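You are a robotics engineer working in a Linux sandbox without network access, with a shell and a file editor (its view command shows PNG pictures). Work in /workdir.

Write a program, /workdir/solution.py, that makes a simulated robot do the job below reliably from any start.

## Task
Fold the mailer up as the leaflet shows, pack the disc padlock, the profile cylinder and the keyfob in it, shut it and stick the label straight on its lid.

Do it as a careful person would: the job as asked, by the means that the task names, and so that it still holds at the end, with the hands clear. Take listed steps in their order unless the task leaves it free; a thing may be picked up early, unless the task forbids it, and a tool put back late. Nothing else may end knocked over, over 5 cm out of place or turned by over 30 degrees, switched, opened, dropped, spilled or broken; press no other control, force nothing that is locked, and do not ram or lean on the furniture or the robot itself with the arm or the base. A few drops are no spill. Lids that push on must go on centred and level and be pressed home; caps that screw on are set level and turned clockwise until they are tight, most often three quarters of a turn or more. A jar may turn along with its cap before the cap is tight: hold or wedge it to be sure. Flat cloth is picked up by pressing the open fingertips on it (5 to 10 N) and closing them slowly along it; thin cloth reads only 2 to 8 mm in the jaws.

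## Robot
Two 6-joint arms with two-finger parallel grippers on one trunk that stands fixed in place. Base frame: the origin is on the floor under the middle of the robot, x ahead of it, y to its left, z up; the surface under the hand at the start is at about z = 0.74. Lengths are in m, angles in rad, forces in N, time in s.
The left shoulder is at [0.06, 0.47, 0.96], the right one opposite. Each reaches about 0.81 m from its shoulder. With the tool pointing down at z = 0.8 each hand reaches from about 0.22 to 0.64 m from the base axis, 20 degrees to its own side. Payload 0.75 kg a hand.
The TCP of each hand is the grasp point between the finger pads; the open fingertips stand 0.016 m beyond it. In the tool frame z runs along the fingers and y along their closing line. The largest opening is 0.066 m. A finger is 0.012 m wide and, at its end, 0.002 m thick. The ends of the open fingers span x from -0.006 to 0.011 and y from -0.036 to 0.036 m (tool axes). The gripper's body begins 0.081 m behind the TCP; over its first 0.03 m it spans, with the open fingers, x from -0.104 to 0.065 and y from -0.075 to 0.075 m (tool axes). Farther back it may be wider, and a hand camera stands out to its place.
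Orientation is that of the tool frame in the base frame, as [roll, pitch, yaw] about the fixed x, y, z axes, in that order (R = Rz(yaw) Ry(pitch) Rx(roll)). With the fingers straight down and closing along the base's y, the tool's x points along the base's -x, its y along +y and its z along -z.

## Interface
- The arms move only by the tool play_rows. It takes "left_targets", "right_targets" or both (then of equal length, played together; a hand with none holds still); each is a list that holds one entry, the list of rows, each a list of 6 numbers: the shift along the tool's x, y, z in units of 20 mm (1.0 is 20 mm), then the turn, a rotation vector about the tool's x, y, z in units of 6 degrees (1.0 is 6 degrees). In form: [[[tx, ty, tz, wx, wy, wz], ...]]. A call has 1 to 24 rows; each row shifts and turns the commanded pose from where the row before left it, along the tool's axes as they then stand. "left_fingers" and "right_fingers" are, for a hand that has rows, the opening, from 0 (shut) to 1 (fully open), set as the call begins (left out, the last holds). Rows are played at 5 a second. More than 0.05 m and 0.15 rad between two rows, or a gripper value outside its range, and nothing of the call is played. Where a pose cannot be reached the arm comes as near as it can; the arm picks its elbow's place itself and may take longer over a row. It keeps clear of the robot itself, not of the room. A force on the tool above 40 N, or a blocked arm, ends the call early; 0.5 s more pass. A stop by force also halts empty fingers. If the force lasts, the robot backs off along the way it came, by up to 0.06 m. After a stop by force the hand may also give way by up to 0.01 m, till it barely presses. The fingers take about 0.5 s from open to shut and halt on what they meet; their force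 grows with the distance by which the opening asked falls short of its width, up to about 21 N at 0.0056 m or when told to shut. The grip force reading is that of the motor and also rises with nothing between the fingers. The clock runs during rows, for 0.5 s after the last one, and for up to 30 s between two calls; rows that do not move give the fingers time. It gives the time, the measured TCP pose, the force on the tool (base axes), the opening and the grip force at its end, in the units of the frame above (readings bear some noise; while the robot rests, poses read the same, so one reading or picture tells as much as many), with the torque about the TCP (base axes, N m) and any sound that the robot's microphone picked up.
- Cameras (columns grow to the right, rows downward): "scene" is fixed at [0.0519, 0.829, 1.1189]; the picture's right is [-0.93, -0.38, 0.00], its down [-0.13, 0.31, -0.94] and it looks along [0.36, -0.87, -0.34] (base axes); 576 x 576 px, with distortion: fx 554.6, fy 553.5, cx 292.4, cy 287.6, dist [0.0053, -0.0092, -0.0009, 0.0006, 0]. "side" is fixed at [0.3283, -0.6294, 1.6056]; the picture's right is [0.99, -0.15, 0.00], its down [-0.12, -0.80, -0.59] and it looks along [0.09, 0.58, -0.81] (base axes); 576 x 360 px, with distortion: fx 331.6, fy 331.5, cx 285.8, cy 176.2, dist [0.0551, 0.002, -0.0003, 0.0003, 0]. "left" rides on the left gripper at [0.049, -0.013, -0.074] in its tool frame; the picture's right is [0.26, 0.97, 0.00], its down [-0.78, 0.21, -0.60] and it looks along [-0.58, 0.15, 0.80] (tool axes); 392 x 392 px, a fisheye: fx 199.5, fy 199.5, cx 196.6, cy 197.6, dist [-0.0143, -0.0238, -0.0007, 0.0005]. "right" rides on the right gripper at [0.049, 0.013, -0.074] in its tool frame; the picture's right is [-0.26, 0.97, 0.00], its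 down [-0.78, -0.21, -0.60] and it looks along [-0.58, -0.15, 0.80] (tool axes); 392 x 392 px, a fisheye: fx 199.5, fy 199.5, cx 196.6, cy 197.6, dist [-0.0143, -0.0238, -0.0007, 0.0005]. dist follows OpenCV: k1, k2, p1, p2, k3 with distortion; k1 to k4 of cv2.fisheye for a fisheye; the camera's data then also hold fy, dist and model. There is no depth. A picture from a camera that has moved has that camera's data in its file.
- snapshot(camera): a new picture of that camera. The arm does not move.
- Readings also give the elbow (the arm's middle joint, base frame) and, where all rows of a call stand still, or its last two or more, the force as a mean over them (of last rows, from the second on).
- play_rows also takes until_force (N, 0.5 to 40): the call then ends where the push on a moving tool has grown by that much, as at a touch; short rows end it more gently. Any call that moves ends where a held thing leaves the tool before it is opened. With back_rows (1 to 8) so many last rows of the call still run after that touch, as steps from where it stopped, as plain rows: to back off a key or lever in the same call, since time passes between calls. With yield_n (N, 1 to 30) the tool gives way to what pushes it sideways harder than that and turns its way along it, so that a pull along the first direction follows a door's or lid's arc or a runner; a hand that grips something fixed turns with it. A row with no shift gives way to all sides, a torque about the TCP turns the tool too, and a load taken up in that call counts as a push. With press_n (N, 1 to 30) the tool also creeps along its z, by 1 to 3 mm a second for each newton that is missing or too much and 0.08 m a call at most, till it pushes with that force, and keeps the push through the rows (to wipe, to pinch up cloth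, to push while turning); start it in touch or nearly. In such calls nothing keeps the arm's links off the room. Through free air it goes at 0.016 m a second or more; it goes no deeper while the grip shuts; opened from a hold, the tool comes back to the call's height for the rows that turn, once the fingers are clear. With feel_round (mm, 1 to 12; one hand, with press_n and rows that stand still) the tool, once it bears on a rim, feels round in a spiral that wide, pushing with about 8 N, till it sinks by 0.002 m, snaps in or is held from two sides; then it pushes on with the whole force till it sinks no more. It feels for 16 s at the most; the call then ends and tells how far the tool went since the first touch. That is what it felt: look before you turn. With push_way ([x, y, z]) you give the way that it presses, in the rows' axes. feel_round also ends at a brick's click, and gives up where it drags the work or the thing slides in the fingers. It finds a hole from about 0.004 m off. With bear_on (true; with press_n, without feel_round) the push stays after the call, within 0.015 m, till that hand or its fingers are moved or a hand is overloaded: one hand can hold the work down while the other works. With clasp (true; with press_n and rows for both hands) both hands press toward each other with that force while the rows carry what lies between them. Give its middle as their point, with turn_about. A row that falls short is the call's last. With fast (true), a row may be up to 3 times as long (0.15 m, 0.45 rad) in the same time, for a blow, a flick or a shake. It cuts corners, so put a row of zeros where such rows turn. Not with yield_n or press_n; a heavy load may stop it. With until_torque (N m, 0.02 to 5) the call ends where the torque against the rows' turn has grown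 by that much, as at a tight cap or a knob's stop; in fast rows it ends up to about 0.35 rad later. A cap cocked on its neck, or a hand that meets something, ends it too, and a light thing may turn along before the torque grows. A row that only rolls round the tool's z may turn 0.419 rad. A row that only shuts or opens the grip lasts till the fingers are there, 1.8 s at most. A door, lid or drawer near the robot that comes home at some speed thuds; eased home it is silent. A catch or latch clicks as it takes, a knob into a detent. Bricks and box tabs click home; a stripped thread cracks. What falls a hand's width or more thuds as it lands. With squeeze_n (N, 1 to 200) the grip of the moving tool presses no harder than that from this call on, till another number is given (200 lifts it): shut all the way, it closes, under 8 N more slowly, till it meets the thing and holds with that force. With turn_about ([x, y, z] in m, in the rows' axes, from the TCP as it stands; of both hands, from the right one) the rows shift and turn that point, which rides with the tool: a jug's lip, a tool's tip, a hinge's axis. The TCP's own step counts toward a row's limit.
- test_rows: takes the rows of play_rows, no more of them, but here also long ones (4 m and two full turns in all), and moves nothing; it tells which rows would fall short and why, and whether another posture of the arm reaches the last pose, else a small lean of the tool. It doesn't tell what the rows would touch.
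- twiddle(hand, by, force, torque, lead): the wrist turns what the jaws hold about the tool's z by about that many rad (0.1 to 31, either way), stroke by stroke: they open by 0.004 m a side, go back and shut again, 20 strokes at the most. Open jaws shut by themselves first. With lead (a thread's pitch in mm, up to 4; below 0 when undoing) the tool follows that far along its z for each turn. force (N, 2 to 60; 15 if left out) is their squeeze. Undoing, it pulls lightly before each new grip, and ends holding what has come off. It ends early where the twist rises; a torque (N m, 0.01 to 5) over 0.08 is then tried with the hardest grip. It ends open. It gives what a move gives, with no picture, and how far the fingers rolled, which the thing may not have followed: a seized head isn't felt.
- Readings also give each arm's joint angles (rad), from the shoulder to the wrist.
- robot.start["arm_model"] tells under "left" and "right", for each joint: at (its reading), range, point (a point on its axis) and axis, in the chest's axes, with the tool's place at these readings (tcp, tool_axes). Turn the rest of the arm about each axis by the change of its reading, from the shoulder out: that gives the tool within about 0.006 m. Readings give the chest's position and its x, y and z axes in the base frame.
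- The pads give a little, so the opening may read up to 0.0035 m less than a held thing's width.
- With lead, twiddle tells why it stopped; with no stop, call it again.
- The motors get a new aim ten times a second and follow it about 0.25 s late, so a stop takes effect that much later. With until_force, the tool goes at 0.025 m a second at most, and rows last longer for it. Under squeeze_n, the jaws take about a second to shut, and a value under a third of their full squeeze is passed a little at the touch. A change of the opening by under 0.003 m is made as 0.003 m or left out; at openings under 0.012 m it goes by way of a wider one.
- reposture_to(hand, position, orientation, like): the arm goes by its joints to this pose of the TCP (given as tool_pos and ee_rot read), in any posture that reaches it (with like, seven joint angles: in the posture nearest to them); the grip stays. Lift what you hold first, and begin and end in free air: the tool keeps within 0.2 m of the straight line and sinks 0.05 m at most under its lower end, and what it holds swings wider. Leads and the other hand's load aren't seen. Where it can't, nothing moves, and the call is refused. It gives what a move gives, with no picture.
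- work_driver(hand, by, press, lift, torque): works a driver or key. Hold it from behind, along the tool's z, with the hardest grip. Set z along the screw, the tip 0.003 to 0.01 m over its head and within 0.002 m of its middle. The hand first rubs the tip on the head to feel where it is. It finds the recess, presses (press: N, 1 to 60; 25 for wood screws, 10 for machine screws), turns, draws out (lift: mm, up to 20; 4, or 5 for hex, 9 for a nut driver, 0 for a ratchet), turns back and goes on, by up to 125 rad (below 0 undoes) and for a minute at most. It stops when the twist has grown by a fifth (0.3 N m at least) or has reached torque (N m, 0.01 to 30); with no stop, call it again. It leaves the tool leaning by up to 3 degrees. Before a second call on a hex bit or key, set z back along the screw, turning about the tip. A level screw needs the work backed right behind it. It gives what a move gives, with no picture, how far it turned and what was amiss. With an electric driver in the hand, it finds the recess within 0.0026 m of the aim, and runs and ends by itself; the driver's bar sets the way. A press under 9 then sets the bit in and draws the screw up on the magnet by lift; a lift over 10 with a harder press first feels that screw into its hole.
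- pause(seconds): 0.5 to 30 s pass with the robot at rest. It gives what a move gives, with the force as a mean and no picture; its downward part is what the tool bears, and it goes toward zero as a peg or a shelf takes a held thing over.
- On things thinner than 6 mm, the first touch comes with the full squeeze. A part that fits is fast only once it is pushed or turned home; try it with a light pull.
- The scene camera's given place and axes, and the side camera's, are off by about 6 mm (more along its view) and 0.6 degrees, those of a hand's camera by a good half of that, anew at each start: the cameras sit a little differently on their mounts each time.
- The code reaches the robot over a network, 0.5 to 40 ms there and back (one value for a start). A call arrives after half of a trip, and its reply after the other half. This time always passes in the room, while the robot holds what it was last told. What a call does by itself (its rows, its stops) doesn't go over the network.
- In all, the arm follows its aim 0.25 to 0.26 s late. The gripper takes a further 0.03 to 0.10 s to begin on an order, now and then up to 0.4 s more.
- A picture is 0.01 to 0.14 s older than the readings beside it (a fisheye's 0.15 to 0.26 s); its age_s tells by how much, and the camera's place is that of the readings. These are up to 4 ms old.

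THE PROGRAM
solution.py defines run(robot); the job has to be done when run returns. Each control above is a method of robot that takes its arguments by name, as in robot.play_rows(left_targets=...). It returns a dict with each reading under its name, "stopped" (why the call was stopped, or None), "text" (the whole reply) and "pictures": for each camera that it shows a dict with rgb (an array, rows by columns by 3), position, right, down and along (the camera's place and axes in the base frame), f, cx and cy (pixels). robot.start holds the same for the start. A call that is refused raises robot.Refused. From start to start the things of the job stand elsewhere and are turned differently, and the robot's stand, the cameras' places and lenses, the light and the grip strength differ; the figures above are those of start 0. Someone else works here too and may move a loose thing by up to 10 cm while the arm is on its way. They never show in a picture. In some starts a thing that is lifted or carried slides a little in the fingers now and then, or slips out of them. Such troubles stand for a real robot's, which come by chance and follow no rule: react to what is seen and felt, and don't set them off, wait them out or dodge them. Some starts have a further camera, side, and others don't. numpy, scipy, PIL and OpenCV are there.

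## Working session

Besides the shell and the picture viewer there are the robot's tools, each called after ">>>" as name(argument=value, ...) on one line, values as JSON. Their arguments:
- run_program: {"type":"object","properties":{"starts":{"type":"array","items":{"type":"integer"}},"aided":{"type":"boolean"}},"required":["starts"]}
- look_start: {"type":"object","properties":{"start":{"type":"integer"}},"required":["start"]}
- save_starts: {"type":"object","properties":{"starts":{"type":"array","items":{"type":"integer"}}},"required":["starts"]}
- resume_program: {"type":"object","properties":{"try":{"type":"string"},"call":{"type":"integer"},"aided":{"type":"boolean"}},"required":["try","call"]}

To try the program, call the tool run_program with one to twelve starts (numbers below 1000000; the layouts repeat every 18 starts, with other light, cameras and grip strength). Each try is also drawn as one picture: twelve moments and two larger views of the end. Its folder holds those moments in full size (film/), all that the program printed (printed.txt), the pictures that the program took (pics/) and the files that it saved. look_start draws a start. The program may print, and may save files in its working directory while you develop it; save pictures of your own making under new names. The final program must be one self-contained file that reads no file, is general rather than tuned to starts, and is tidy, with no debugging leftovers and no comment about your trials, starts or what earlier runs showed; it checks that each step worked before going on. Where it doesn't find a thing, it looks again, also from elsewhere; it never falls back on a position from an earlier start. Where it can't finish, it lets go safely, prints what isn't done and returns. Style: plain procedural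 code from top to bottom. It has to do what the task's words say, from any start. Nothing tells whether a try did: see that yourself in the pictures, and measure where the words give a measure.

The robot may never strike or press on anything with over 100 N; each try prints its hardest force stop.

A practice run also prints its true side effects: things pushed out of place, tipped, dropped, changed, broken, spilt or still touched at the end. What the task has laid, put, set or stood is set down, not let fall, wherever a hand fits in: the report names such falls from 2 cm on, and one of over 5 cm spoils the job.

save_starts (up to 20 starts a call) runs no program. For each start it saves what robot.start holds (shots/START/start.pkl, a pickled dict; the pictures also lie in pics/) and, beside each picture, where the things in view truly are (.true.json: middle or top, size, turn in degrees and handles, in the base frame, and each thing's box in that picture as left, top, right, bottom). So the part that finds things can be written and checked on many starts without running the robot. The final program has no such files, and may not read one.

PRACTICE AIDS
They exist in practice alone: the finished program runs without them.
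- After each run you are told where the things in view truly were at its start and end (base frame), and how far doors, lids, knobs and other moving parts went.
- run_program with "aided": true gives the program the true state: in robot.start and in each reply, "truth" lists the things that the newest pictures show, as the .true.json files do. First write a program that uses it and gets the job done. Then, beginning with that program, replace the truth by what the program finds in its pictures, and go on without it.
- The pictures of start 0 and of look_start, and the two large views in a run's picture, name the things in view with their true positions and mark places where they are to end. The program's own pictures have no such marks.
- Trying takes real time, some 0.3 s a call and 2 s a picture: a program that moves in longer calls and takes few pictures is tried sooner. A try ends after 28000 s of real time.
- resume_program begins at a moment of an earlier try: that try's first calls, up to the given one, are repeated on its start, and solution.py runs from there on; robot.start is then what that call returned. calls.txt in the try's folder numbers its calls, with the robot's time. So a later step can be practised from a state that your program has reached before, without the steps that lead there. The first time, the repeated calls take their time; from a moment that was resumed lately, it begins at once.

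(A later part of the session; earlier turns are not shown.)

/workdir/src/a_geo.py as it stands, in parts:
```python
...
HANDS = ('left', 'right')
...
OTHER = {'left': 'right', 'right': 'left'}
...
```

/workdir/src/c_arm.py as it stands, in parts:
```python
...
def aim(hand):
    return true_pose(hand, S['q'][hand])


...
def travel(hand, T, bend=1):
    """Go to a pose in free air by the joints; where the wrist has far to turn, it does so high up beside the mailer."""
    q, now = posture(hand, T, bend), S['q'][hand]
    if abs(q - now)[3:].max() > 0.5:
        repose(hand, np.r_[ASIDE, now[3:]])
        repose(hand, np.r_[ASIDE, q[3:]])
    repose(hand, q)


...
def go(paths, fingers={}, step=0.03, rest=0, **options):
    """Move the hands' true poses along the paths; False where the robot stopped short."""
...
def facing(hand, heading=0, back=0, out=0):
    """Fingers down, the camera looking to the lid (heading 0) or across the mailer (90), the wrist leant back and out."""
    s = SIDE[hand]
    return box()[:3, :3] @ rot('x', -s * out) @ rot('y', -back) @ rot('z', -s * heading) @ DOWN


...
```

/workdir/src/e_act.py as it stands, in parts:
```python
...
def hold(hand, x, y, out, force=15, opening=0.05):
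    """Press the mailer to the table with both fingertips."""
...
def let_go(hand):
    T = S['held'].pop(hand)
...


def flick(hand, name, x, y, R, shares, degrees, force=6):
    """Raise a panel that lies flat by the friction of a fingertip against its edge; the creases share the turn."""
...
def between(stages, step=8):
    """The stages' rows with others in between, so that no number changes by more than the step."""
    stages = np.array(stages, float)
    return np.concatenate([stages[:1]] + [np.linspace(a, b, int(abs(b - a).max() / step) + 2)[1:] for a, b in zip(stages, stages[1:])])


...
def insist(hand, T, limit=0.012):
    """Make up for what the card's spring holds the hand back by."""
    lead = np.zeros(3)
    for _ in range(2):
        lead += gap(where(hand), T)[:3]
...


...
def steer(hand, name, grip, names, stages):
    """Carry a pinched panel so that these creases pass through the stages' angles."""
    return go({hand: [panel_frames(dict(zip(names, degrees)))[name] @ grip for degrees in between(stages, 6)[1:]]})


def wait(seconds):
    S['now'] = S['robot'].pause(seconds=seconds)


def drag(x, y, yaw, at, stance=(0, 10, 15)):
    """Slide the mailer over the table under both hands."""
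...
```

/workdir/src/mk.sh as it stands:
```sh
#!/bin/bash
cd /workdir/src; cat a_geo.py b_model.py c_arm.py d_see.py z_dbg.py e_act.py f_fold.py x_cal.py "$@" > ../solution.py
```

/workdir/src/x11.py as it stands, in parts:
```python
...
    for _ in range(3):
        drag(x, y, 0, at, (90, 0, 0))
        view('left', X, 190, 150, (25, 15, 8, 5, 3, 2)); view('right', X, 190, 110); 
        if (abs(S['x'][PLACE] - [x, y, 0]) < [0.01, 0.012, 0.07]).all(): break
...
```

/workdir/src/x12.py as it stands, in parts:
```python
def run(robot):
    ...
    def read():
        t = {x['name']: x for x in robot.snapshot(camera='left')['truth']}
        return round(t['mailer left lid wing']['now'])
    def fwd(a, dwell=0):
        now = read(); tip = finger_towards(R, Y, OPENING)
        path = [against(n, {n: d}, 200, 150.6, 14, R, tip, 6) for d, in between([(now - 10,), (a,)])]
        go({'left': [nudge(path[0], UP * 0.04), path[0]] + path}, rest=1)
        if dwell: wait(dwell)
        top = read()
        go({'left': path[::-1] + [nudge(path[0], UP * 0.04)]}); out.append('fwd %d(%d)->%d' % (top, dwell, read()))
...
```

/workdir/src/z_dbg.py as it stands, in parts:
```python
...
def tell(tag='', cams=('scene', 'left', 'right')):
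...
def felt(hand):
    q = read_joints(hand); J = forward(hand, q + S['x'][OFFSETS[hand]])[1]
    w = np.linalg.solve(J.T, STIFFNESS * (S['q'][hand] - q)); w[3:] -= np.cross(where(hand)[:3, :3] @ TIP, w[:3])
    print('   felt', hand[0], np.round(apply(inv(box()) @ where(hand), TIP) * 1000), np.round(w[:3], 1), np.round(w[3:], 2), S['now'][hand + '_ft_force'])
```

```bash
cd /workdir/src && cat z_dbg.py e_act.py f_fold.py x_cal.py x11.py x12.py
```

```text
import pickle
np.set_printoptions(precision=4, suppress=True, linewidth=200)
LOG = []
def state(): return {k: pickle.loads(pickle.dumps(v)) for k, v in S.items() if k not in ('robot', 'now')}
WORST = {}
def cloud(parts):
    t = np.linspace(0, 1, 5)[:, None, None, None]
    return np.concatenate([np.unique((p[:, None] * t + p[None] * (1 - t)).reshape(-1, 3).round(4), axis=0) for p in parts])
def panel_distance(name, frame, points):
    p = apply(inv(frame), points); p = p[abs(p[:, 2]) < 0.03]
    if not len(p): return 0.03
    o = PANELS[name][3]; e = np.roll(o, -1, 0) - o; d = p[:, None, :2] - o
    t = np.clip((d * e).sum(2) / (e * e).sum(1), 0, 1)
    d = np.where(inside(o, p[:, :2]), 0, np.linalg.norm(d - t[..., None] * e, axis=2).min(1))
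    return np.hypot(d, p[:, 2]).min() - 0.0015
def clearances(hand, T, opening=None):
    from scipy.spatial import cKDTree
    if 'palm' not in CACHE: CACHE['palm'] = cloud(PALM)
    def fingers(w):
        k = round(w, 3)
        if k not in CACHE: CACHE[k] = cloud(finger_parts(w))
        return CACHE[k]
    f = fingers(width(hand) if opening is None else opening)
    palm = apply(T, CACHE['palm']); allp = np.r_[palm, apply(T, f)]
    key = ('tree', S['q'][OTHER[hand]].tobytes())
    if key not in CACHE: CACHE[key] = cKDTree(apply(aim(OTHER[hand]), np.r_[CACHE['palm'], fingers(width(OTHER[hand]))]))
    out = {'table': palm[:, 2].min() - TABLE, 'slab': np.maximum(allp[:, 0] - 0.18, allp[:, 2] - 0.833).min(),
           'other': CACHE[key].query(allp[::3], distance_upper_bound=0.05)[0].min() - 0.008,
           'feeder': np.max([0.37 - allp[:, 0], allp[:, 1] + 0.21, allp[:, 2] - 0.815], axis=0).min()}
    tips = np.r_[palm, apply(T, f[f[:, 2] < -0.012])]
    frames = _panel_frames()
    for name in NAMES:
        n = name
        while n and n not in MOVING: n = PANELS[n][0]
        if n or abs(frames[name][2, 2]) > 0.99 and frames[name][2, 3] < TABLE + 0.01: continue
        out[name] = panel_distance(name, frames[name], tips)
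    return out
CACHE = {}
MOVING = set()
_panel_frames, _expect, _pushing = panel_frames, expect, pushing
def panel_frames(changed={}):
    MOVING.update(changed); return _panel_frames(changed)
def expect(name, degrees, spread):
    MOVING.discard(name); _expect(name, degrees, spread)
def pushing(hand, T, force, point=TIP):
    return T if 'FAKE' in globals() else _pushing(hand, T, force, point)
def warn(*a):
    key = (a[0], a[1], S['now']['clock'] // 20)
    if key not in CACHE and CACHE.get('n', 0) < 40: print('  ', S['now']['clock'], *a); CACHE['n'] = CACHE.get('n', 0) + 1
    CACHE[key] = 1
def trace(what, *a):
    if what == 'reach':
        hand, T, q, miss = a
        lim = S['arm'][hand]['range']
        at = np.round(apply(inv(box()) @ T, TIP) * 1000)
        if miss > 0.002: warn('UNREACHABLE', hand, at, round(miss, 4), np.round(q, 2))
        elif (np.minimum(q - lim[:, 0], lim[:, 1] - q) < 0.07).any() or abs(q - S['q'][hand]).max() > 0.45: warn('NEAR LIMIT/JUMP', hand, at, np.round(q, 2), np.round(q - S['q'][hand], 2))
        elif q[2] < 0.3: warn('STRETCHED', hand, at, np.round(q, 2))
        elif abs(q[4]) < 0.15: warn('SINGULAR', hand, at, np.round(q, 2))
        for k, v in (clearances(hand, T) if 'FAKE' in globals() else {}).items():
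            if v < WORST.get((hand, k), (9,))[0]: WORST[hand, k] = (v, np.round(apply(inv(box()) @ T, TIP) * 1000))
    elif what == 'repose' and 'FAKE' in globals():
        hand, q = a
        for t in np.linspace(0, 1, 12):
            T = true_pose(hand, S['q'][hand] + t * (q - S['q'][hand]))
            for k, v in clearances(hand, T).items():
                if v < 0.014: warn('REPOSE ' + k, hand, round(v * 1000), np.round(apply(inv(box()) @ T, TIP) * 1000))
    elif what == 'played':
        for (hand, k), (v, at) in WORST.items():
            if v < (0.02 if k == "table" else 0.008): warn('CLOSE ' + k, hand, round(v * 1000), at)
        WORST.clear()
        r = S['now']
        extra = [l for l in r['text'].split('\n') if l and not l.startswith(('clock', 'left_', 'right_', 'chest', 'left joints', 'right joints', 'stops so far', 'stopped in'))]
        if extra or r['stopped']: print('   !', r['clock'], r['stopped'], extra)
        LOG.append(('move', {k: v for k, v in r.items() if k not in ('pictures', 'truth')}, {h: S['q'][h].copy() for h in HANDS}))
    elif what == 'picture':
        LOG.append(('picture', a[0], state(), S['now']['clock']))
    elif what == 'fit':
        picture, uv, seen, fits, on_card, mask, wobble = a
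        im = cv2.resize(picture['rgb'][:, :, ::-1], None, fx=2, fy=2)
        im[cv2.resize(mask, None, fx=2, fy=2) == 0] //= 2
        for u, f, c in zip(uv[seen], fits[seen], on_card[seen]): cv2.circle(im, (int(u[0] * 2 + 1), int(u[1] * 2 + 1)), 1, ((255, 200, 0) if c else (0, 255, 0)) if f else ((255, 0, 255) if c else (0, 0, 255)), -1)
        S['nfit'] = S.get('nfit', 0) + 1
        cv2.imwrite('fit%03d.jpg' % S['nfit'], im); S['wobble'] = wobble
def dump(): pickle.dump(LOG, open('log.pkl', 'wb'))
def short(n): return n[7:].replace('front wall', 'front').replace('back wall', 'back').replace('tuck flap', 'tuck').replace('lid wing', 'wing')
def brief(A): return ' '.join('%s=%d' % (n if ' ' not in n else ''.join(w[0] for w in n.split()).upper(), round(A[n])) for n in NAMES if n in A and abs(A[n]) > 1.5)
def tell(tag='', cams=('scene', 'left', 'right')):
    t = {}
    for cam in cams:
        r = S['robot'].snapshot(camera=cam); t.update({x['name']: x for x in r.get('truth', [])})
    m = t.get('mailer', {}); S['truth'] = t
    A = {short(n): v['now'] for n, v in t.items() if 'moves' in v and short(n) in FOLD}
    if 'centre' in m:
        B = pose(m['centre'], rot('z', m['yaw'] + 90))
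        for wall, sg in (('back', 1), ('front', -1)):
            for n, v in t.items():
                if wall not in A and n.endswith(wall + ' ear'):
                    c = apply(inv(B), v['centre']) * 1000; e = np.radians(v['now'])
                    A[wall] = np.degrees(np.arctan2(c[2], sg * c[0] - 61.5) - np.arctan2(29.2 * np.sin(e), 34.5))
    LOG.append(('truth', A, m, S['now']['clock']))
    off = '' if not m else '(%d %d %d tilt %d)' % (*np.round((np.array(m['centre'][:2]) - S['x'][PLACE][:2]) * 1000), round(m['yaw'] + 90 - np.degrees(S['x'][PLACE][2])), m['tilt'])
    print(tag, 't%d' % S['now']['clock'], off, brief(A))
    return A
def true_place(things):
    t = {x['name']: x for x in things}; c = np.array(t['mailer']['centre'])
    return c[0], c[1], np.radians(t['mailer']['yaw'] + 90)
def show(hand, tag=''):
    D = gap(aim(hand), where(hand)); r = S['now']
    print(tag, hand[0], 't', r['clock'], 'tip', np.round(apply(inv(box()) @ where(hand), TIP) * 1000, 1), 'real-aim', np.round(D[:3] * 1000, 1), np.round(np.degrees(D[3:]), 1), 'F', r[hand + '_ft_force'], 'w', width(hand))




def felt(hand):
    q = read_joints(hand); J = forward(hand, q + S['x'][OFFSETS[hand]])[1]
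    w = np.linalg.solve(J.T, STIFFNESS * (S['q'][hand] - q)); w[3:] -= np.cross(where(hand)[:3, :3] @ TIP, w[:3])
    print('   felt', hand[0], np.round(apply(inv(box()) @ where(hand), TIP) * 1000), np.round(w[:3], 1), np.round(w[3:], 2), S['now'][hand + '_ft_force'])


# ---------------------------------------------------------------- working the card

def leading(R, direction, opening=0.0):
    """The corner of the fingertips that is foremost in that direction."""
    x, y, _ = np.tanh(6 * R.T @ direction)
    return TIP + [x * 0.0055, y * (opening / 2 + 0.001), 0]


def crease(name, changed={}):
    """A point on the panel's crease and the crease's direction."""
    frame = panel_frames(changed)[name]
    return apply(frame, PANELS[name][1]), frame[:3, :3] @ PANELS[name][2]


def on_panel(name, changed, x, y, lift=0.0):
    """Where the blank's point (x, y), lifted off the card's middle plane, is with the panel folded so far (mm)."""
    return apply(panel_frames(changed)[name], np.array([x, y, lift]) * MM)


def press_down(hand, T, tip, force):
    """From a pose just above the card or in touch with it, feel for it and then bear on it."""
    go({hand: [T, pushing(hand, T, -UP * 3, tip)]}, step=0.004)
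    T = S['held'][hand] = nudge(T, UP * gap(T, where(hand))[2])
    while not go({hand: pushing(hand, T, -UP * force, tip)}, step=0.004) and force > 6:
        force *= 0.75


def hold(hand, x, y, out, force=15, opening=0.05):
    """Press the mailer to the table with both fingertips."""
    R = facing(hand, 90, 0, out)
    tip = leading(R, -UP) * [1, 0, 1]
    T = placed(R, spot(hand, x, y, 3), tip)
    travel(hand, nudge(drawn_back(T, 0.07), UP * 0.04))
    go({hand: nudge(T, UP * 0.008)}, {hand: opening})
    press_down(hand, T, tip, force)


def let_go(hand):
    T = S['held'].pop(hand)
    go({hand: [T, nudge(T, UP * 0.004), nudge(drawn_back(T, 0.07), UP * 0.04)]})


def flick(hand, name, x, y, R, shares, degrees, force=6):
    """Raise a panel that lies flat by the friction of a fingertip against its edge; the creases share the turn."""
    point, axis = crease(name)
    flat = dict.fromkeys(shares, 0)
    edge = on_panel(name, flat, x, y, -0.5)
    outward = unit(edge - point - axis * ((edge - point) @ axis))
    tip = finger_towards(R, outward, OPENING)
    T = placed(R, edge, tip)
    travel(hand, nudge(T, outward * 0.006 + UP * 0.09))
    go({hand: nudge(T, outward * 0.005 + UP * 0.004)}, {hand: OPENING})
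    go({hand: [pushing(hand, nudge(T, outward * 0.004), -UP * 4, tip), pushing(hand, T, -UP * 3 - outward * (force + 1), tip)]}, step=0.004, rest=1)
    path = []
    for a in np.r_[0, 1, 2, 4, 6, np.linspace(9, degrees, int(degrees / 6))]:
        radial = turn(axis * np.radians(a)) @ outward
        T = placed(R, on_panel(name, {n: share * a for n, share in shares.items()}, x, y, -0.5), tip)
        path.append(pushing(hand, T, -radial * force + np.cross(axis, radial) * 1.0, tip))
    go({hand: path})
    go({hand: [T, nudge(T, radial * 0.012), nudge(T, radial * 0.012 + UP * 0.02)]})
    for n, share in shares.items():
        expect(n, share * degrees * 0.52 - 3, 8)


def between(stages, step=8):
    """The stages' rows with others in between, so that no number changes by more than the step."""
    stages = np.array(stages, float)
    return np.concatenate([stages[:1]] + [np.linspace(a, b, int(abs(b - a).max() / step) + 2)[1:] for a, b in zip(stages, stages[1:])])


def finger_towards(R, direction, opening):
    """The tip of the finger that stands on that side."""
    return TIP + [0, np.sign(R[:, 1] @ direction) * opening / 2, 0]


def against(name, changed, x, y, depth, R, tip, slant):
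    """The pose in which a finger bears on the panel's outer face: with its tip so far (mm) from the edge's point (x, y),
    or, where the finger's face leans over the panel, with that face on the edge."""
    frame = panel_frames(changed)[name]
    point, axis = crease(name, changed)
    edge = apply(frame, np.array([x, y, -1.5]) * MM)
    radial, face = (unit(v - axis * (v @ axis)) for v in (edge - point, R @ rot('x', slant * np.sign(tip[1])) @ -UP))
    return placed(R, edge - depth * MM * (face if face @ frame[:3, 2] > 0 else radial), tip)


def insist(hand, T, limit=0.012):
    """Make up for what the card's spring holds the hand back by."""
    lead = np.zeros(3)
    for _ in range(2):
        lead += gap(where(hand), T)[:3]
        go({hand: nudge(T, unit(lead) * min(limit, np.linalg.norm(lead)))}, rest=1)


def close_in(hand, T, opening):
    """Narrow the jaws in small steps while the hand goes to the pose."""
    start, wide = aim(hand), width(hand)
    for t in np.linspace(0, 1, int(np.ceil((wide - opening) / 0.009)) + 1)[1:]:
        go({hand: blend(start, T, t)}, {hand: wide + t * (opening - wide)})


def astride(name, x, y, towards, changed, flip):
    """The pose with the panel between the fingertips at the blank's point (x, y), the wrist in that direction on the blank."""
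    frame = panel_frames(changed)[name]
    z, closing = -frame[:3, :3] @ np.r_[np.cos(np.radians(towards)), np.sin(np.radians(towards)), 0], flip * frame[:3, 2]
    return placed(np.c_[np.cross(closing, z), closing, z], apply(frame, np.array([x, y, 0]) * MM))


def drawn_back(T, distance):
    return T @ pose([0, 0, -distance])


def steer(hand, name, grip, names, stages):
    """Carry a pinched panel so that these creases pass through the stages' angles."""
    return go({hand: [panel_frames(dict(zip(names, degrees)))[name] @ grip for degrees in between(stages, 6)[1:]]})


def wait(seconds):
    S['now'] = S['robot'].pause(seconds=seconds)


def drag(x, y, yaw, at, stance=(0, 10, 15)):
    """Slide the mailer over the table under both hands."""
    start, grips = S['x'][PLACE].copy(), {}
    for hand in HANDS:
        grips[hand] = placed(box()[:3, :3].T @ facing(hand, *stance), spot(hand, *at, 3))
        travel(hand, nudge(grips[hand], UP * 0.09))
    go({hand: nudge(T, UP * 0.004) for hand, T in grips.items()}, dict.fromkeys(HANDS, 0))
    go({hand: [T, pushing(hand, T, -UP * 10)] for hand, T in grips.items()}, step=0.004)
    before = [apply(inv(box()) @ where(hand), TIP) for hand in HANDS]
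    paths = {hand: [] for hand in HANDS}
    for t in np.linspace(0, 1, 9)[1:]:
        last, S['x'][PLACE] = box(), start + t * (np.array([x, y, yaw]) - start)
        for hand, T in grips.items():
            step = apply(box() @ inv(last) @ T, TIP) - apply(T, TIP)
            grips[hand] = nudge(T, step)
            paths[hand].append(pushing(hand, grips[hand], -UP * 10 + unit(step) * min(4, np.linalg.norm(step) / 0.001)))
    slack = {hand: unit(path[-1][:3, 3] - path[0][:3, 3]) * 0.006 for hand, path in paths.items()}
    go({hand: [nudge(T, slack[hand]) for T in path] for hand, path in paths.items()}, step=0.012, rest=1)
    after = [apply(where(hand), TIP) - slack[hand] for hand in HANDS]
    yaw = np.angle(complex(*(after[0] - after[1])[:2]) / complex(*(before[0] - before[1])[:2]))
    S['x'][PLACE] = np.r_[(np.mean(after, 0) - turn(yaw * UP) @ np.mean(before, 0))[:2], yaw]
    go({hand: [where(hand), nudge(where(hand), UP * 0.005), nudge(where(hand), UP * 0.09)] for hand in HANDS})
    may_have_slid(0.015)


# ---------------------------------------------------------------- folding

def raise_back_wall():
    hold('right', 165, 50, 35)
    flick('left', 'left wing', 200, 150.6, facing('left', 0, 0, 18), {'left wing': 1}, 90)
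    let_go('right')
    hold('right', -20, 60, 30)
    T = astride('left wing', 195, 125, 88, {'left wing': 50}, 1)
    travel('left', drawn_back(T, 0.08))
    go({'left': T}, {'left': 0.034}, step=0.015)
    go({'left': T}, {'left': 0}, rest=3)
    grip = inv(panel_frames({'left wing': 50})['left wing']) @ T
    names = ('back', 'lid', 'left wing')
    steer('left', 'left wing', grip, names, [(0, 0, 50), (40, 0, 35), (88, 0, 15), (44, 0, 25)])
    let_go('right')
    hold('right', -15, 168, 40)
    steer('left', 'left wing', grip, names, [(44, 0, 25), (90, 0, 10), (130, -3, -12), (164, -13, -32)])
    felt('left'); tell('top'); insist('left', aim('left')); felt('left')
    wait(10); tell('top')
    steer('left', 'left wing', grip, names, [(164, -13, -32), (130, -3, -12), (92, 0, 5)])
    go({'left': aim('left')}, {'left': 0.04}, rest=2)
    go({'left': drawn_back(aim('left'), 0.06)})
    expect('back', 88, 4), expect('lid', 2, 3), expect('left wing', 4, 5)
    for side in HANDS:
        expect(side + ' back ear', -8, 4)
    let_go('right')


def raise_front_wall():
    hold('left', 0, 135, 40)
    flick('right', 'front', -128.5, 75, facing('right', 90, 10, 28), {'front': 1}, 85); tell('flicked')
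    let_go('left')
    hold('left', -5, 172, 42, opening=0.06)
    path = []
    for degrees, back in between([(30, 12), (90, 18), (158, 32)]):
        R = facing('right', 90, back, 28)
        tip = finger_towards(R, -box()[:3, 0], 0.05)
        path.append(against('front', {'front': degrees}, -128.5, 70, 12, R, leading(R, -UP) * [1, 0, 0] + tip * [0, 1, 1], 6))
    go({'right': [nudge(path[0], UP * 0.06 - box()[:3, 0] * 0.004)]}, {'right': 0.05})
    go({'right': nudge(path[0], -box()[:3, 0] * 0.004)})
    go({'right': path[:9]}, rest=1); felt('right'); tell('90')
    go({'right': path[9:]}); insist('right', path[-1]); felt('right'); wait(10); tell('over')
    go({'right': path[::-2][:6] + [nudge(path[::-2][5], UP * 0.06)]})
    expect('front', 88, 4)
    for side in HANDS:
        expect(side + ' front ear', -8, 4)


def fold_front_ear(hand):
    name, s = hand + ' front ear', SIDE[hand]
    R = facing(hand, 90, -3, 0)
    tip = finger_towards(R, box()[:3, 0], 0.048)
    path = []
    for degrees, in between([(-32,), (125,)], 12):
        push = panel_frames({name: degrees})[name][:3, 2]
        path.append(placed(R, on_panel(name, {name: degrees}, -108, s * 140, -1.5), tip + leading(R, push) * [1, 0, 0] - TIP * [1, 0, 0]))
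    travel(hand, nudge(path[0], UP * 0.07))
    go({hand: path[0]}, {hand: 0.048})
    go({hand: path}); tell('125')
    T = placed(R, on_panel('front', {}, -108, s * 72, 3))
    close_in(hand, T, 0.01); tell('pinched')
    go({hand: [nudge(T, UP * 0.04)]}, {hand: 0.016})
    expect(name, 90, 6)


def fold_back_ear(hand):
    name, s = hand + ' back ear', SIDE[hand]
    path = []
    for degrees, z, heading, back, out in between([(-28, 32, 90, 7, 56), (35, 30, 75, 20, 55), (80, 26, 60, 34, 46), (120, 22, 45, 42, 33), (163, 18, 45, 42, 32)], 12):
        R = facing(hand, heading, back, out)
        push = panel_frames({name: degrees})[name][:3, 2]
        path.append(placed(R, on_panel(name, {name: degrees}, 61.5 + z, s * 146, -1.5), leading(R, push)))
    travel(hand, nudge(drawn_back(path[0], 0.07), UP * 0.04), -1)
    go({hand: [drawn_back(path[0], 0.03), path[0]]}, {hand: 0})
    go({hand: path}); insist(hand, path[-1]); wait(2)
    go({hand: [path[-2], path[-3], drawn_back(path[-3], 0.11)]})
    expect(name, 90, 6)


def roll_side(hand):
    s = SIDE[hand]
    outer, top, inner = (hand + name for name in (' outer wall', ' wall top', ' inner wall'))
    flick(hand, inner, 0, s * 243, facing(hand, 0, 0, 18), {outer: 0.5, top: 0.25, inner: 0.25}, 90); tell('flicked')
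    path, opening = [], 0.048
    for a, b, back, out in between([(12, 14, 0, 32), (40, 45, 0, 32), (60, 75, 5, 32), (80, 90, 8, 30), (91, 95, 8, 25)]):
        R = facing(hand, 0, back, out)
        tip = finger_towards(R, -s * box()[:3, 1], opening + 0.002)
        path.append(against(inner, {outer: a, top: b / 2, inner: b / 2}, -38, s * 243, 30, R, tip, 23))
    go({hand: [nudge(path[0], UP * 0.06 + s * box()[:3, 1] * 0.006), nudge(path[0], s * box()[:3, 1] * 0.006)]}, {hand: opening})
    go({hand: path[:len(path) // 2]}); tell('half')
    go({hand: path[len(path) // 2:]}); tell('level')
    R = facing(hand, 0, 8, 0)
    outside = finger_towards(R, s * box()[:3, 1], opening)
    go({hand: [placed(R, spot(hand, -38, 105, 42), outside), placed(R, spot(hand, -37, 105, 30), outside)]}, step=0.012); tell('down')
    T = placed(R, spot(hand, -37, 100, 28))
    close_in(hand, T, 0.016); tell('near')
    go({hand: T}, {hand: 0}, rest=3); tell('shut'); print(width(hand))
    go({hand: T}, {hand: 0.022}, rest=1)
    go({hand: drawn_back(T, 0.09)}); tell('open')
    for name in (outer, top, inner):
        expect(name, 90, 3)


def calibrate(robot):
    begin(robot); S['held'] = {}
    for hand, s in SIDE.items(): repose(hand, posture(hand, pose([0.33, s * 0.17, 0.99], DOWN)))
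    search_blank([picture_of(hand) for hand in HANDS])
    go({hand: pose([0.36, s * 0.3, 0.95], DOWN) for hand, s in SIDE.items()})
    c = box()[:3, 3]
    for hand, s in SIDE.items():
        pictures = []
        for x, y, z, heading, out, opening in ((0.08, 0.05, 0.19, 0, 10, 0.066), (0.10, 0.10, 0.15, 90, 0, 0.066), (0.06, 0.13, 0.08, 90, 30, 0.033), (0.06, 0.16, 0.08, 0, 35, 0.066)):
            go({hand: pose(c + [x, s * y, z], box()[:3, :3].T @ facing(hand, heading, 0, out))}, {hand: opening}, rest=2)
            pictures.append(picture_of(hand))
        fit_mount(hand, pictures)
        ([round(float(fit_mailer(p, (30, 25, 15, 8, 5, 3, 2) if k < 2 else (15, 8, 5, 3, 2))), 2) for k, p in enumerate(pictures)])
        go({hand: [nudge(aim(hand), UP * 0.05), pose([0.38, s * 0.25, 0.92], DOWN)]})
def look(hand, T=None, reaches=(12, 8, 5, 3, 2)):
    if T is not None: travel(hand, T); go({hand: T}, {hand: OPENING}, rest=2)
    share = S['share'] = fit_mailer(picture_of(hand), reaches)
    print('look', hand, round(float(share), 2), np.round(S['x'][PLACE], 3), brief({n: angle(n) for n in NAMES}))
def view(hand, x=-25, y=200, z=110, reaches=(12, 8, 5, 3, 2)):
    look(hand, placed(facing(hand, 90, -5, 0), spot(hand, x, y, z)), reaches)
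def shift(x, y, at, X=-25):
    for _ in range(3):
        drag(x, y, 0, at, (90, 0, 0))
        view('left', X, 190, 150, (25, 15, 8, 5, 3, 2)); view('right', X, 190, 110); 
        if (abs(S['x'][PLACE] - [x, y, 0]) < [0.01, 0.012, 0.07]).all(): break
def run(robot):
    calibrate(robot)
    shift(0.305, 0.05, (95, 135), 110)
    raise_back_wall(); tell('back wall')
    shift(0.38, 0.085, (-25, 178))
    for hand in HANDS:
        hold(OTHER[hand], -15, 170, 42)
        fold_back_ear(hand); tell('back ear')
        let_go(OTHER[hand])
    raise_front_wall(); tell('front wall')
    view('right')
    if S['share'] < 0.4: return dump()
    for hand in HANDS[::-1]:
        if hand == 'left': hold(OTHER[hand], -5, 168, 42)
        fold_front_ear(hand); tell('front ear')
        let_go(OTHER[hand])
    hold('right', -20, 150, 42)
    roll_side('left')
    view('left')
    dump()
def run(robot):
    calibrate(robot)
    drag(0.305, 0.03, 0, (95, 135), (90, 0, 0))
    look('left', placed(facing('left', 90, -5, 0), spot('left', 110, 190, 150)), (25, 15, 8, 5, 3, 2))
    look('right', placed(facing('right', 90, -5, 0), spot('right', 110, 190, 110)))
    hold('right', 165, 50, 35)
    n = 'left wing'; R = facing('left', 0, 0, 18); Y = box()[:3, 1]
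    flick('left', n, 200, 150.6, R, {n: 1}, 80)
    out = []
    def read():
        t = {x['name']: x for x in robot.snapshot(camera='left')['truth']}
        return round(t['mailer left lid wing']['now'])
    def fwd(a, dwell=0):
        now = read(); tip = finger_towards(R, Y, OPENING)
        path = [against(n, {n: d}, 200, 150.6, 14, R, tip, 6) for d, in between([(now - 10,), (a,)])]
        go({'left': [nudge(path[0], UP * 0.04), path[0]] + path}, rest=1)
        if dwell: wait(dwell)
        top = read()
        go({'left': path[::-1] + [nudge(path[0], UP * 0.04)]}); out.append('fwd %d(%d)->%d' % (top, dwell, read()))
    def rev(by):
        now = read(); tip = finger_towards(R, -Y, OPENING)
        path = [placed(R, on_panel(n, {n: d}, 200, 140, 2), tip) for d, in between([(now + 20,), (now - by,)])]
        go({'left': [nudge(path[0], UP * 0.04), path[0]] + path}, rest=1)
        top = read()
        go({'left': path[::-1] + [nudge(path[0], UP * 0.04)]}); out.append('rev %d->%d' % (top, read()))
    out.append(read())
    fwd(110); fwd(110); fwd(110); wait(20); out.append(read())
    rev(15); fwd(110); rev(30); fwd(110); fwd(110, 30); wait(10); out.append(read()); wait(30); out.append(read())
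    fwd(110, 30); wait(30); out.append(read()); fwd(120)
    print(out)
```

View /workdir/start0/pics/000_scene.png

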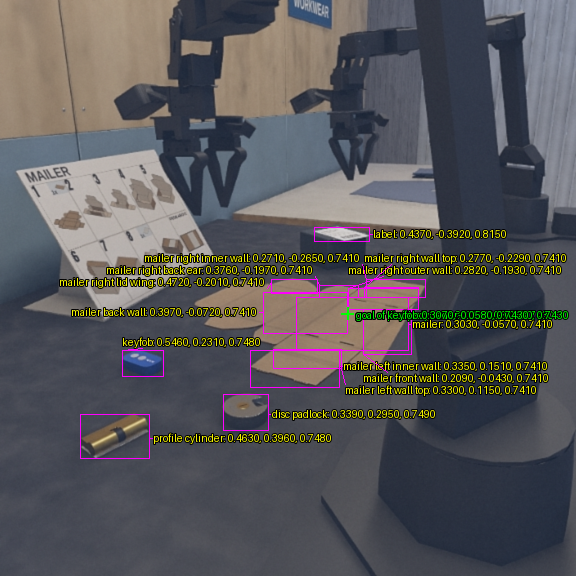

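```bash
cd /workdir && ls; ls v | head -80; ls runs; cat src/fake.py; cat dev/l1.py; python3 dev/l1.py
```

```text
dev
pics
runs
shots
solution.py
src
start0
v
a.png
a1.png
a11.png
a14.png
a8.png
all_side0.png
all_side1.png
cal1.png
fit001.jpg
fit002.jpg
fit003.jpg
fit004.jpg
fit005.jpg
fit006.jpg
fit007.jpg
fit008.jpg
fit009.jpg
fit010.jpg
fit011.jpg
fit012.jpg
fit013.jpg
fit014.jpg
fit015.jpg
fit016.jpg
fit017.jpg
fit018.jpg
fit019.jpg
fit020.jpg
fit021.jpg
fit022.jpg
fit023.jpg
fit024.jpg
fit025.jpg
fit026.jpg
fit027.jpg
fit028.jpg
fit029.jpg
fit030.jpg
fit031.jpg
fit032.jpg
fit033.jpg
fit034.jpg
fit035.jpg
fit036.jpg
fit037.jpg
fit038.jpg
fit039.jpg
fit040.jpg
fit041.jpg
fit042.jpg
fit043.jpg
fit044.jpg
fit045.jpg
fit046.jpg
fit047.jpg
fit048.jpg
fit049.jpg
fit050.jpg
fit051.jpg
fit052.jpg
fit053.jpg
fit054.jpg
fit055.jpg
fit056.jpg
fit057.jpg
fit058.jpg
fit059.jpg
fit060.jpg
fit061.jpg
fit062.jpg
fit063.jpg
fit064.jpg
fit065.jpg
fit066.jpg
fit067.jpg
fit068.jpg
fit069.jpg
fit070.jpg
fit071.jpg
fit072.jpg
002_start0
003_start0
004_start0
005_start0
005_start13
005_start8
006_start0
007_start0
008_start1
008_start11
008_start14
008_start8
009_start8
010_start8
011_start8
012_start8
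013_start8
014_start8
015_start8
016_start8
017_start0
017_start8
018_start12
019_start14
019_start5
020_start12
021_start12
022_start12
023_start12
024_start12
025_start12
"""Offline dry run: perfect arms, no vision.  usage: fake.py START"""
import sys, pickle, numpy as np
from scipy.spatial.transform import Rotation
sys.path.insert(0,'/workdir/dev'); import util
G={}; exec(compile(open('/workdir/solution.py').read(),'solution.py','exec'),G); S=G['S']
k=int(sys.argv[1]); start=pickle.load(open(f'/workdir/shots/{k}/start.pkl','rb')); th=util.truth(k); start['truth']=list(th.values())
class R:
    class Refused(Exception): pass
    def __init__(s): s.start=start; s.now=dict(start); s.now['clock']=0; s.calls=0
    def out(s):
        s.calls+=1
        for h in G['HANDS']:
            q=S['q'][h]; T=G['forward'](h,q)[0]
            s.now[h+'_tool_pos']=T[:3,3]; s.now[h+'_ee_rot']=Rotation.from_matrix(T[:3,:3]).as_euler('xyz'); s.now[h+'_joint angles']=np.insert(q,2,0)
        s.now.update(stopped=None,text=''); return dict(s.now)
    def play_rows(s,**a):
        for h in G['HANDS']:
            if h+'_fingers' in a: s.now[h+'_gripper_width']=a[h+'_fingers']*0.066
        s.now['clock']=round(s.now['clock']+0.5+0.2*len(a.get('left_targets',a.get('right_targets'))[0]),1); return s.out()
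    def reposture_to(s,hand,position,orientation,like):
        T=G['pose'](position,Rotation.from_euler('xyz',orientation).as_matrix())
        S['q'][hand]=G['inverse'](hand,T,np.delete(like,2))[0]; return s.out()
    def pause(s,seconds): s.now['clock']+=seconds; return s.out()
    def snapshot(s,camera): return dict(s.now,truth=[])
G['FAKE']=True
G['picture_of']=lambda hand:{'hand':hand}
G['fit_mount']=lambda *a:None
G['fit_mailer']=lambda *a,**k:1.0
G['search_blank']=lambda p:(S['x'].__setitem__(G['PLACE'],G['true_place'](start['truth'])),1.0)[1]
G['dump']=lambda:None
G['tell']=lambda tag='',*a,**k:print('--',tag) or {}
G['look']=lambda hand,T=None,*a:T is not None and (G['travel'](hand,T),G['go']({hand:T},{hand:0.066}))
S['share']=1; G['felt']=lambda *a:None
G['show']=lambda *a,**k:None
if 'label' in th: G['CACHE']['feeder']=G['pose'](th['label']['centre'],G['rot']('z',th['label']['yaw']))@G['pose']([0,0.012,0])
r=R(); G['run'](r); print('calls',r.calls,'time',r.now['clock'])
from util import *
for i in range(18):
    th=truth(i); c,a=true_box(th)
    f=lambda n:'(%.2f,%5.2f,%4d)'%(th[n]['centre'][0],th[n]['centre'][1],th[n]['yaw']) if n in th else '-'
    print('%2d box (%.2f,%5.2f,%3d)'%(i,c[0],c[1],np.degrees(a)),'pad',f('disc padlock'),'cyl',f('profile cylinder'),'fob',f('keyfob'),'label',f('label'))
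 0 box (0.30,-0.06, -8) pad (0.34, 0.29, 136) cyl (0.46, 0.40,  71) fob (0.55, 0.23, -11) label (0.44,-0.39,-122)
 1 box (0.33, 0.01,-28) pad (0.65, 0.17,  54) cyl (0.37, 0.35, 133) fob (0.60, 0.35, -87) label (0.63,-0.39, -56)
 2 box (0.29,-0.01, 27) pad (0.58, 0.33,  41) cyl (0.44, 0.35, 134) fob (0.49, 0.26, -22) label (0.57,-0.32,-121)
 3 box (0.27, 0.14,-14) pad (0.44, 0.44,  42) cyl (0.48, 0.29, 109) fob (0.60, 0.20, 162) label (0.53,-0.28,-101)
 4 box (0.27, 0.14,-10) pad (0.40, 0.33,  36) cyl (0.43, 0.48, 145) fob (0.56, 0.42, 130) label (0.47,-0.29, -71)
 5 box (0.33, 0.08, 12) pad (0.54, 0.30,  28) cyl (0.52, 0.43,-169) fob (0.65, 0.29,  92) label (0.46,-0.34, -91)
 6 box (0.27,-0.01,-16) pad (0.37, 0.32,  -1) cyl (0.60, 0.25, -83) fob (0.49, 0.14,-140) label (0.53,-0.34,-102)
 7 box (0.29,-0.01, 36) pad (0.28, 0.34, 102) cyl (0.42, 0.29,  34) fob (0.59, 0.24,  98) label (0.43,-0.37, -93)
 8 box (0.30,-0.04, -3) pad (0.33, 0.38,  69) cyl (0.63, 0.30, -52) fob (0.56, 0.17,   8) label (0.46,-0.37, -82)
 9 box (0.30, 0.05, 10) pad (0.36, 0.40,  43) cyl (0.46, 0.34,   2) fob (0.56, 0.30,-168) label (0.47,-0.32, -57)
10 box (0.30, 0.06,-34) pad (0.46, 0.39,-151) cyl (0.63, 0.40, 115) fob (0.50, 0.30,-157) label (0.47,-0.33, -83)
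11 box (0.34, 0.02, 27) pad (0.41, 0.39,  44) cyl (0.48, 0.30,  14) fob (0.68, 0.32, -61) label (0.58,-0.31, -95)
12 box (0.34, 0.00, 25) pad (0.69, 0.41,  -6) cyl (0.54, 0.30, 146) fob (0.68, 0.22,  13) label (0.50,-0.33, -95)
13 box (0.28, 0.02,  3) pad (0.25, 0.35, 103) cyl (0.49, 0.28,  80) fob (0.61, 0.18,  89) label (0.45,-0.35,-114)
14 box (0.30, 0.08,  7) pad (0.53, 0.31,-169) cyl (0.41, 0.32, -10) fob (0.63, 0.39,  85) label (0.61,-0.26,-101)
15 box (0.32, 0.01, 31) pad (0.51, 0.30,  32) cyl (0.26, 0.37,-112) fob (0.63, 0.25,  68) label (0.42,-0.28,-121)
16 box (0.28, 0.03,  1) pad (0.32, 0.39, -54) cyl (0.50, 0.36,  54) fob (0.48, 0.26, -86) label (0.48,-0.38,-125)
17 box (0.28, 0.10,-32) pad (0.46, 0.31,-139) cyl (0.62, 0.41, 127) fob (0.62, 0.21, 121) label (0.52,-0.27, -94)
```

```bash
cd /workdir/src && python3 - <<'E'
s=open('x11.py').read()
head=s[:s.index('def run(')]
open('x_cal.py','a').write(head)
open('x11.py','w').write(s[s.index('def run('):])
s=open('x12.py').read()
a=s.index("    drag(0.305"); b=s.index("    hold('right', 165")
s=s[:a]+"    shift(0.305, 0.05, (95, 135), 110)\n"+s[b:]
s=s.replace("    out.append(read())\n    fwd(110); fwd(110)","    out.append(read())\n    if out[0] < 20: return print(out)\n    fwd(110); fwd(110)")
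open('x12.py','w').write(s)
E
./mk.sh x12.py && tail -12 x12.py
```

```text
    def rev(by):
        now = read(); tip = finger_towards(R, -Y, OPENING)
        path = [placed(R, on_panel(n, {n: d}, 200, 140, 2), tip) for d, in between([(now + 20,), (now - by,)])]
        go({'left': [nudge(path[0], UP * 0.04), path[0]] + path}, rest=1)
        top = read()
        go({'left': path[::-1] + [nudge(path[0], UP * 0.04)]}); out.append('rev %d->%d' % (top, read()))
    out.append(read())
    if out[0] < 20: return print(out)
    fwd(110); fwd(110); fwd(110); wait(20); out.append(read())
    rev(15); fwd(110); rev(30); fwd(110); fwd(110, 30); wait(10); out.append(read()); wait(30); out.append(read())
    fwd(110, 30); wait(30); out.append(read()); fwd(120)
    print(out)
```

>>> run_program(starts=[12], aided=true)

```text
start 12: the program ran to its end; ended at 308 s after 125 calls; force stops 0; side effects: order box lid is still touched; picture: runs/026_start12/film.png
truly, at the start (base frame, m): mailer middle [0.336, 0.004, 0.741], turned -64.0 degrees; disc padlock middle [0.687, 0.405, 0.749], turned -6.0 degrees; mailer inside top [0.34, 0.006, 0.743], turned -64.0 degrees; profile cylinder middle [0.541, 0.304, 0.748], turned 146.0 degrees; keyfob middle [0.681, 0.216, 0.748], turned 13.0 degrees; label middle [0.5, -0.33, 0.815], turned -95.0 degrees; mailer right outer wall middle [0.396, -0.119, 0.741], turned to 0.0 degrees (shut 90.0, open 0.0); mailer front wall middle [0.251, -0.038, 0.741], turned to 0.0 degrees (shut 90.0, open 0.0); mailer left lid wing middle [0.454, 0.192, 0.741], turned to 0.0 degrees (shut 90.0, open 0.0); mailer back wall middle [0.422, 0.046, 0.741], turned to -0.0 degrees (shut 90.0, open 0.0); mailer right front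 ear middle [0.308, -0.152, 0.741], turned to -0.0 degrees (shut 90.0, open 0.0); mailer right wall top middle [0.412, -0.152, 0.741], turned to 0.0 degrees (shut 90.0, open 0.0); mailer right back ear middle [0.476, -0.07, 0.741], turned to 0.0 degrees (shut 90.0, open 0.0); mailer left back ear middle [0.364, 0.159, 0.741], turned to 0.0 degrees (shut 90.0, open 0.0); mailer right inner wall middle [0.428, -0.185, 0.741], turned to 0.0 degrees (shut 90.0, open 0.0); mailer left outer wall middle [0.276, 0.127, 0.741], turned to 0.0 degrees (shut 90.0, open 0.0)
truly, at the end (base frame, m): mailer middle [0.299, 0.052, 0.742], turned -90.0 degrees; disc padlock middle [0.687, 0.405, 0.749], turned -6.0 degrees; mailer inside top [0.303, 0.052, 0.743], turned -90.0 degrees; profile cylinder middle [0.541, 0.304, 0.748], turned 146.0 degrees; keyfob middle [0.681, 0.216, 0.748], turned 13.0 degrees; label middle [0.5, -0.33, 0.815], turned -95.0 degrees; mailer lid middle [0.487, 0.052, 0.741], turned to 0.0 degrees (shut 90.0, open 0.0); mailer right lid wing middle [0.488, -0.065, 0.742], turned to 0.1 degrees (shut 90.0, open 0.0); mailer left lid wing middle [0.488, 0.155, 0.764], turned to 63.3 degrees (shut 90.0, open 0.0); mailer back wall middle [0.394, 0.052, 0.741], turned to -0.0 degrees (shut 90.0, open 0.0); mailer right back ear middle [0.392, -0.076, 0.742], turned to 0.1 degrees (shut 90.0, open 0.0); mailer tuck flap middle [0.577, 0.052, 0.742], turned to 0.0 degrees (shut 90.0, open 0.0); mailer left back ear middle [0.392, 0.179, 0.742], turned to 0.0 degrees (shut 90.0, open 0.0); mailer right outer wall middle [0.299, -0.085, 0.741], turned to 0.0 degrees (shut 90.0, open 0.0); mailer right wall top middle [0.299, -0.122, 0.742], turned to 0.0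 degrees (shut 90.0, open 0.0); mailer left outer wall middle [0.299, 0.189, 0.742], turned to -0.0 degrees (shut 90.0, open 0.0)
truly, parts that move: mailer right outer wall turns from 90 (shut) to 0 (open) degrees: 0 at the start, 0 to 0 on the way, 0 at the end; mailer front wall turns from 90 (shut) to 0 (open) degrees: 0 at the start, 0 to 0 on the way, 0 at the end; mailer left lid wing turns from 90 (shut) to 0 (open) degrees: 0 at the start, 0 to 112.8 on the way, 63.3 at the end; mailer back wall turns from 90 (shut) to 0 (open) degrees: -0 at the start, -0 to -0 on the way, -0 at the end; mailer right front ear turns from 90 (shut) to 0 (open) degrees: -0 at the start, -0 to -0 on the way, 0 at the end; mailer right wall top turns from 90 (shut) to 0 (open) degrees: 0 at the start, 0 to 0 on the way, 0 at the end; mailer right back ear turns from 90 (shut) to 0 (open) degrees: 0 at the start, 0 to 0.1 on the way, 0.1 at the end; mailer left back ear turns from 90 (shut) to 0 (open) degrees: 0 at the start, 0 to 0 on the way, 0 at the end
look left 0.97 [0.317 0.044 0.058] 
look right 0.97 [0.317 0.044 0.058] 
look left 0.95 [0.302 0.05  0.001] 
look right 0.98 [0.303 0.05  0.002] 
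[36, 'fwd 102(0)->51', 'fwd 101(0)->54', 'fwd 102(0)->56', 56, 'rev 41->44', 'fwd 102(0)->57', 'rev 28->44', 'fwd 101(0)->57', 'fwd 104(30)->61', 61, 61, 'fwd 105(30)->61', 61, 'fwd 113(0)->63']
```

```bash
cd /workdir/src && python3 - <<'E'
s=open('f_fold.py').read()
a=s.index("    steer('left', 'left wing', grip, names, [(44, 0, 25)"); b=s.index("    go({'left': aim('left')}, {'left': 0.04}")
s=s[:a]+"""    steer('left', 'left wing', grip, names, [(44, 0, 25), (90, 0, 10), (130, 0, -12), (153, 0, -28)])
    wait(25); tell('top')
    steer('left', 'left wing', grip, names, [(153, 0, -28), (130, 0, -12), (92, 0, 5)])
"""+s[b:]
a=s.index("def raise_front_wall"); b=s.index("    path = []\n    for degrees, back in")
s=s[:a]+"""def start_front_wall():
    hold('right', -12, 55, 35)
    flick('left', 'front', -128.5, 28, facing('left', 90, 10, 12), {'front': 1}, 70); tell('flicked')
    let_go('right')


def raise_front_wall():
    hold('left', -5, 172, 42, opening=0.06)
"""+s[b:]
s=s.replace("between([(30, 12), (90, 18), (158, 32)])","between([(22, 12), (90, 18), (146, 30)])").replace("insist('right', path[-1]); felt('right'); wait(10)","wait(25)").replace(" felt('right');","")
open('f_fold.py','w').write(s)
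s=open('x11.py').read()
s=s.replace("    for hand in HANDS:\n        hold(OTHER[hand], -15","    start_front_wall()\n    for hand in HANDS:\n        hold(OTHER[hand], -15")
open('x11.py','w').write(s)
s=open('c_arm.py').read()
s=s.replace("    if abs(q - now)[3:].max() > 0.5:\n","    if abs(q - now).max() > 0.4:\n")
open('c_arm.py','w').write(s)
E
./mk.sh x11.py && python3 fake.py 12
```

```text
   65.3 CLOSE feeder right 8 [ -15. -164.   15.]
-- top
   106.3 CLOSE feeder right 8 [ -15. -164.   11.]
-- back wall
   106.3 REPOSE left wing left 13 [ 24. 177. 122.]
   110.8 CLOSE left wing left 6 [-20. 181.   3.]
   113.7 REPOSE right wing right 0 [  12. -105.  128.]
   115.0 CLOSE lid right 2 [-12. -61.  36.]
   115.0 CLOSE right back ear right 5 [-12. -51.  14.]
   115.0 CLOSE right wing right 2 [-12. -81.  81.]
   116.1 CLOSE back right 4 [-12. -51.   6.]
   116.8 REPOSE tuck left 11 [ 49.  84. 194.]
-- flicked
   125.7 CLOSE back right 4 [-12. -51.   6.]
   125.7 CLOSE lid right 2 [-12. -51.   6.]
   125.7 CLOSE right back ear right 4 [-12. -51.   6.]
   125.7 CLOSE right wing right 2 [-12. -51.   6.]
   125.7 REPOSE right wing right 2 [-12. -91. 103.]
   127.0 CLOSE feeder right 0 [ -15. -178.   36.]
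   129.0 REPOSE lid left 14 [ 22.  62. 157.]
   129.0 REPOSE tuck left -1 [ 22.  62. 157.]
-- back ear
   141.8 CLOSE feeder right 0 [ -15. -178.   33.]
-- back ear
   161.4 NEAR LIMIT/JUMP right [-87.  32.  82.] [ 1.24  0.74  1.31  2.85 -0.5  -3.  ] [ 0.    0.06 -0.13  0.19 -0.09 -0.26]
   161.4 UNREACHABLE right [-93.  52.  82.] 0.0152 [ 1.25  0.82  1.16  2.98 -0.61 -3.05]
   164.8 CLOSE slab right 7 [-100.   72.   21.]
-- 90
-- over
   195.4 UNREACHABLE right [ 5. 69. 47.] 0.0046 [ 1.19  1.11  0.76  2.64 -0.7  -3.05]
-- front wall
   197.7 REPOSE tuck right -1 [ 32.  -2. 169.]
-- 125
-- pinched
-- front ear
   209.1 REPOSE tuck right 10 [  11. -162.  153.]
   210.4 CLOSE feeder right 2 [  -5. -176.   36.]
-- 125
-- pinched
-- front ear
   223.1 CLOSE feeder right 2 [  -5. -176.   33.]
   226.4 REPOSE tuck left 7 [-20.  91. 122.]
-- flicked
-- half
-- level
   242.2 CLOSE front left 7 [-37.  81.  30.]
   242.2 CLOSE left front ear left 7 [-37.  81.  30.]
-- down
-- near
-- shut
0.0
-- open
calls 195 time 249.0
```

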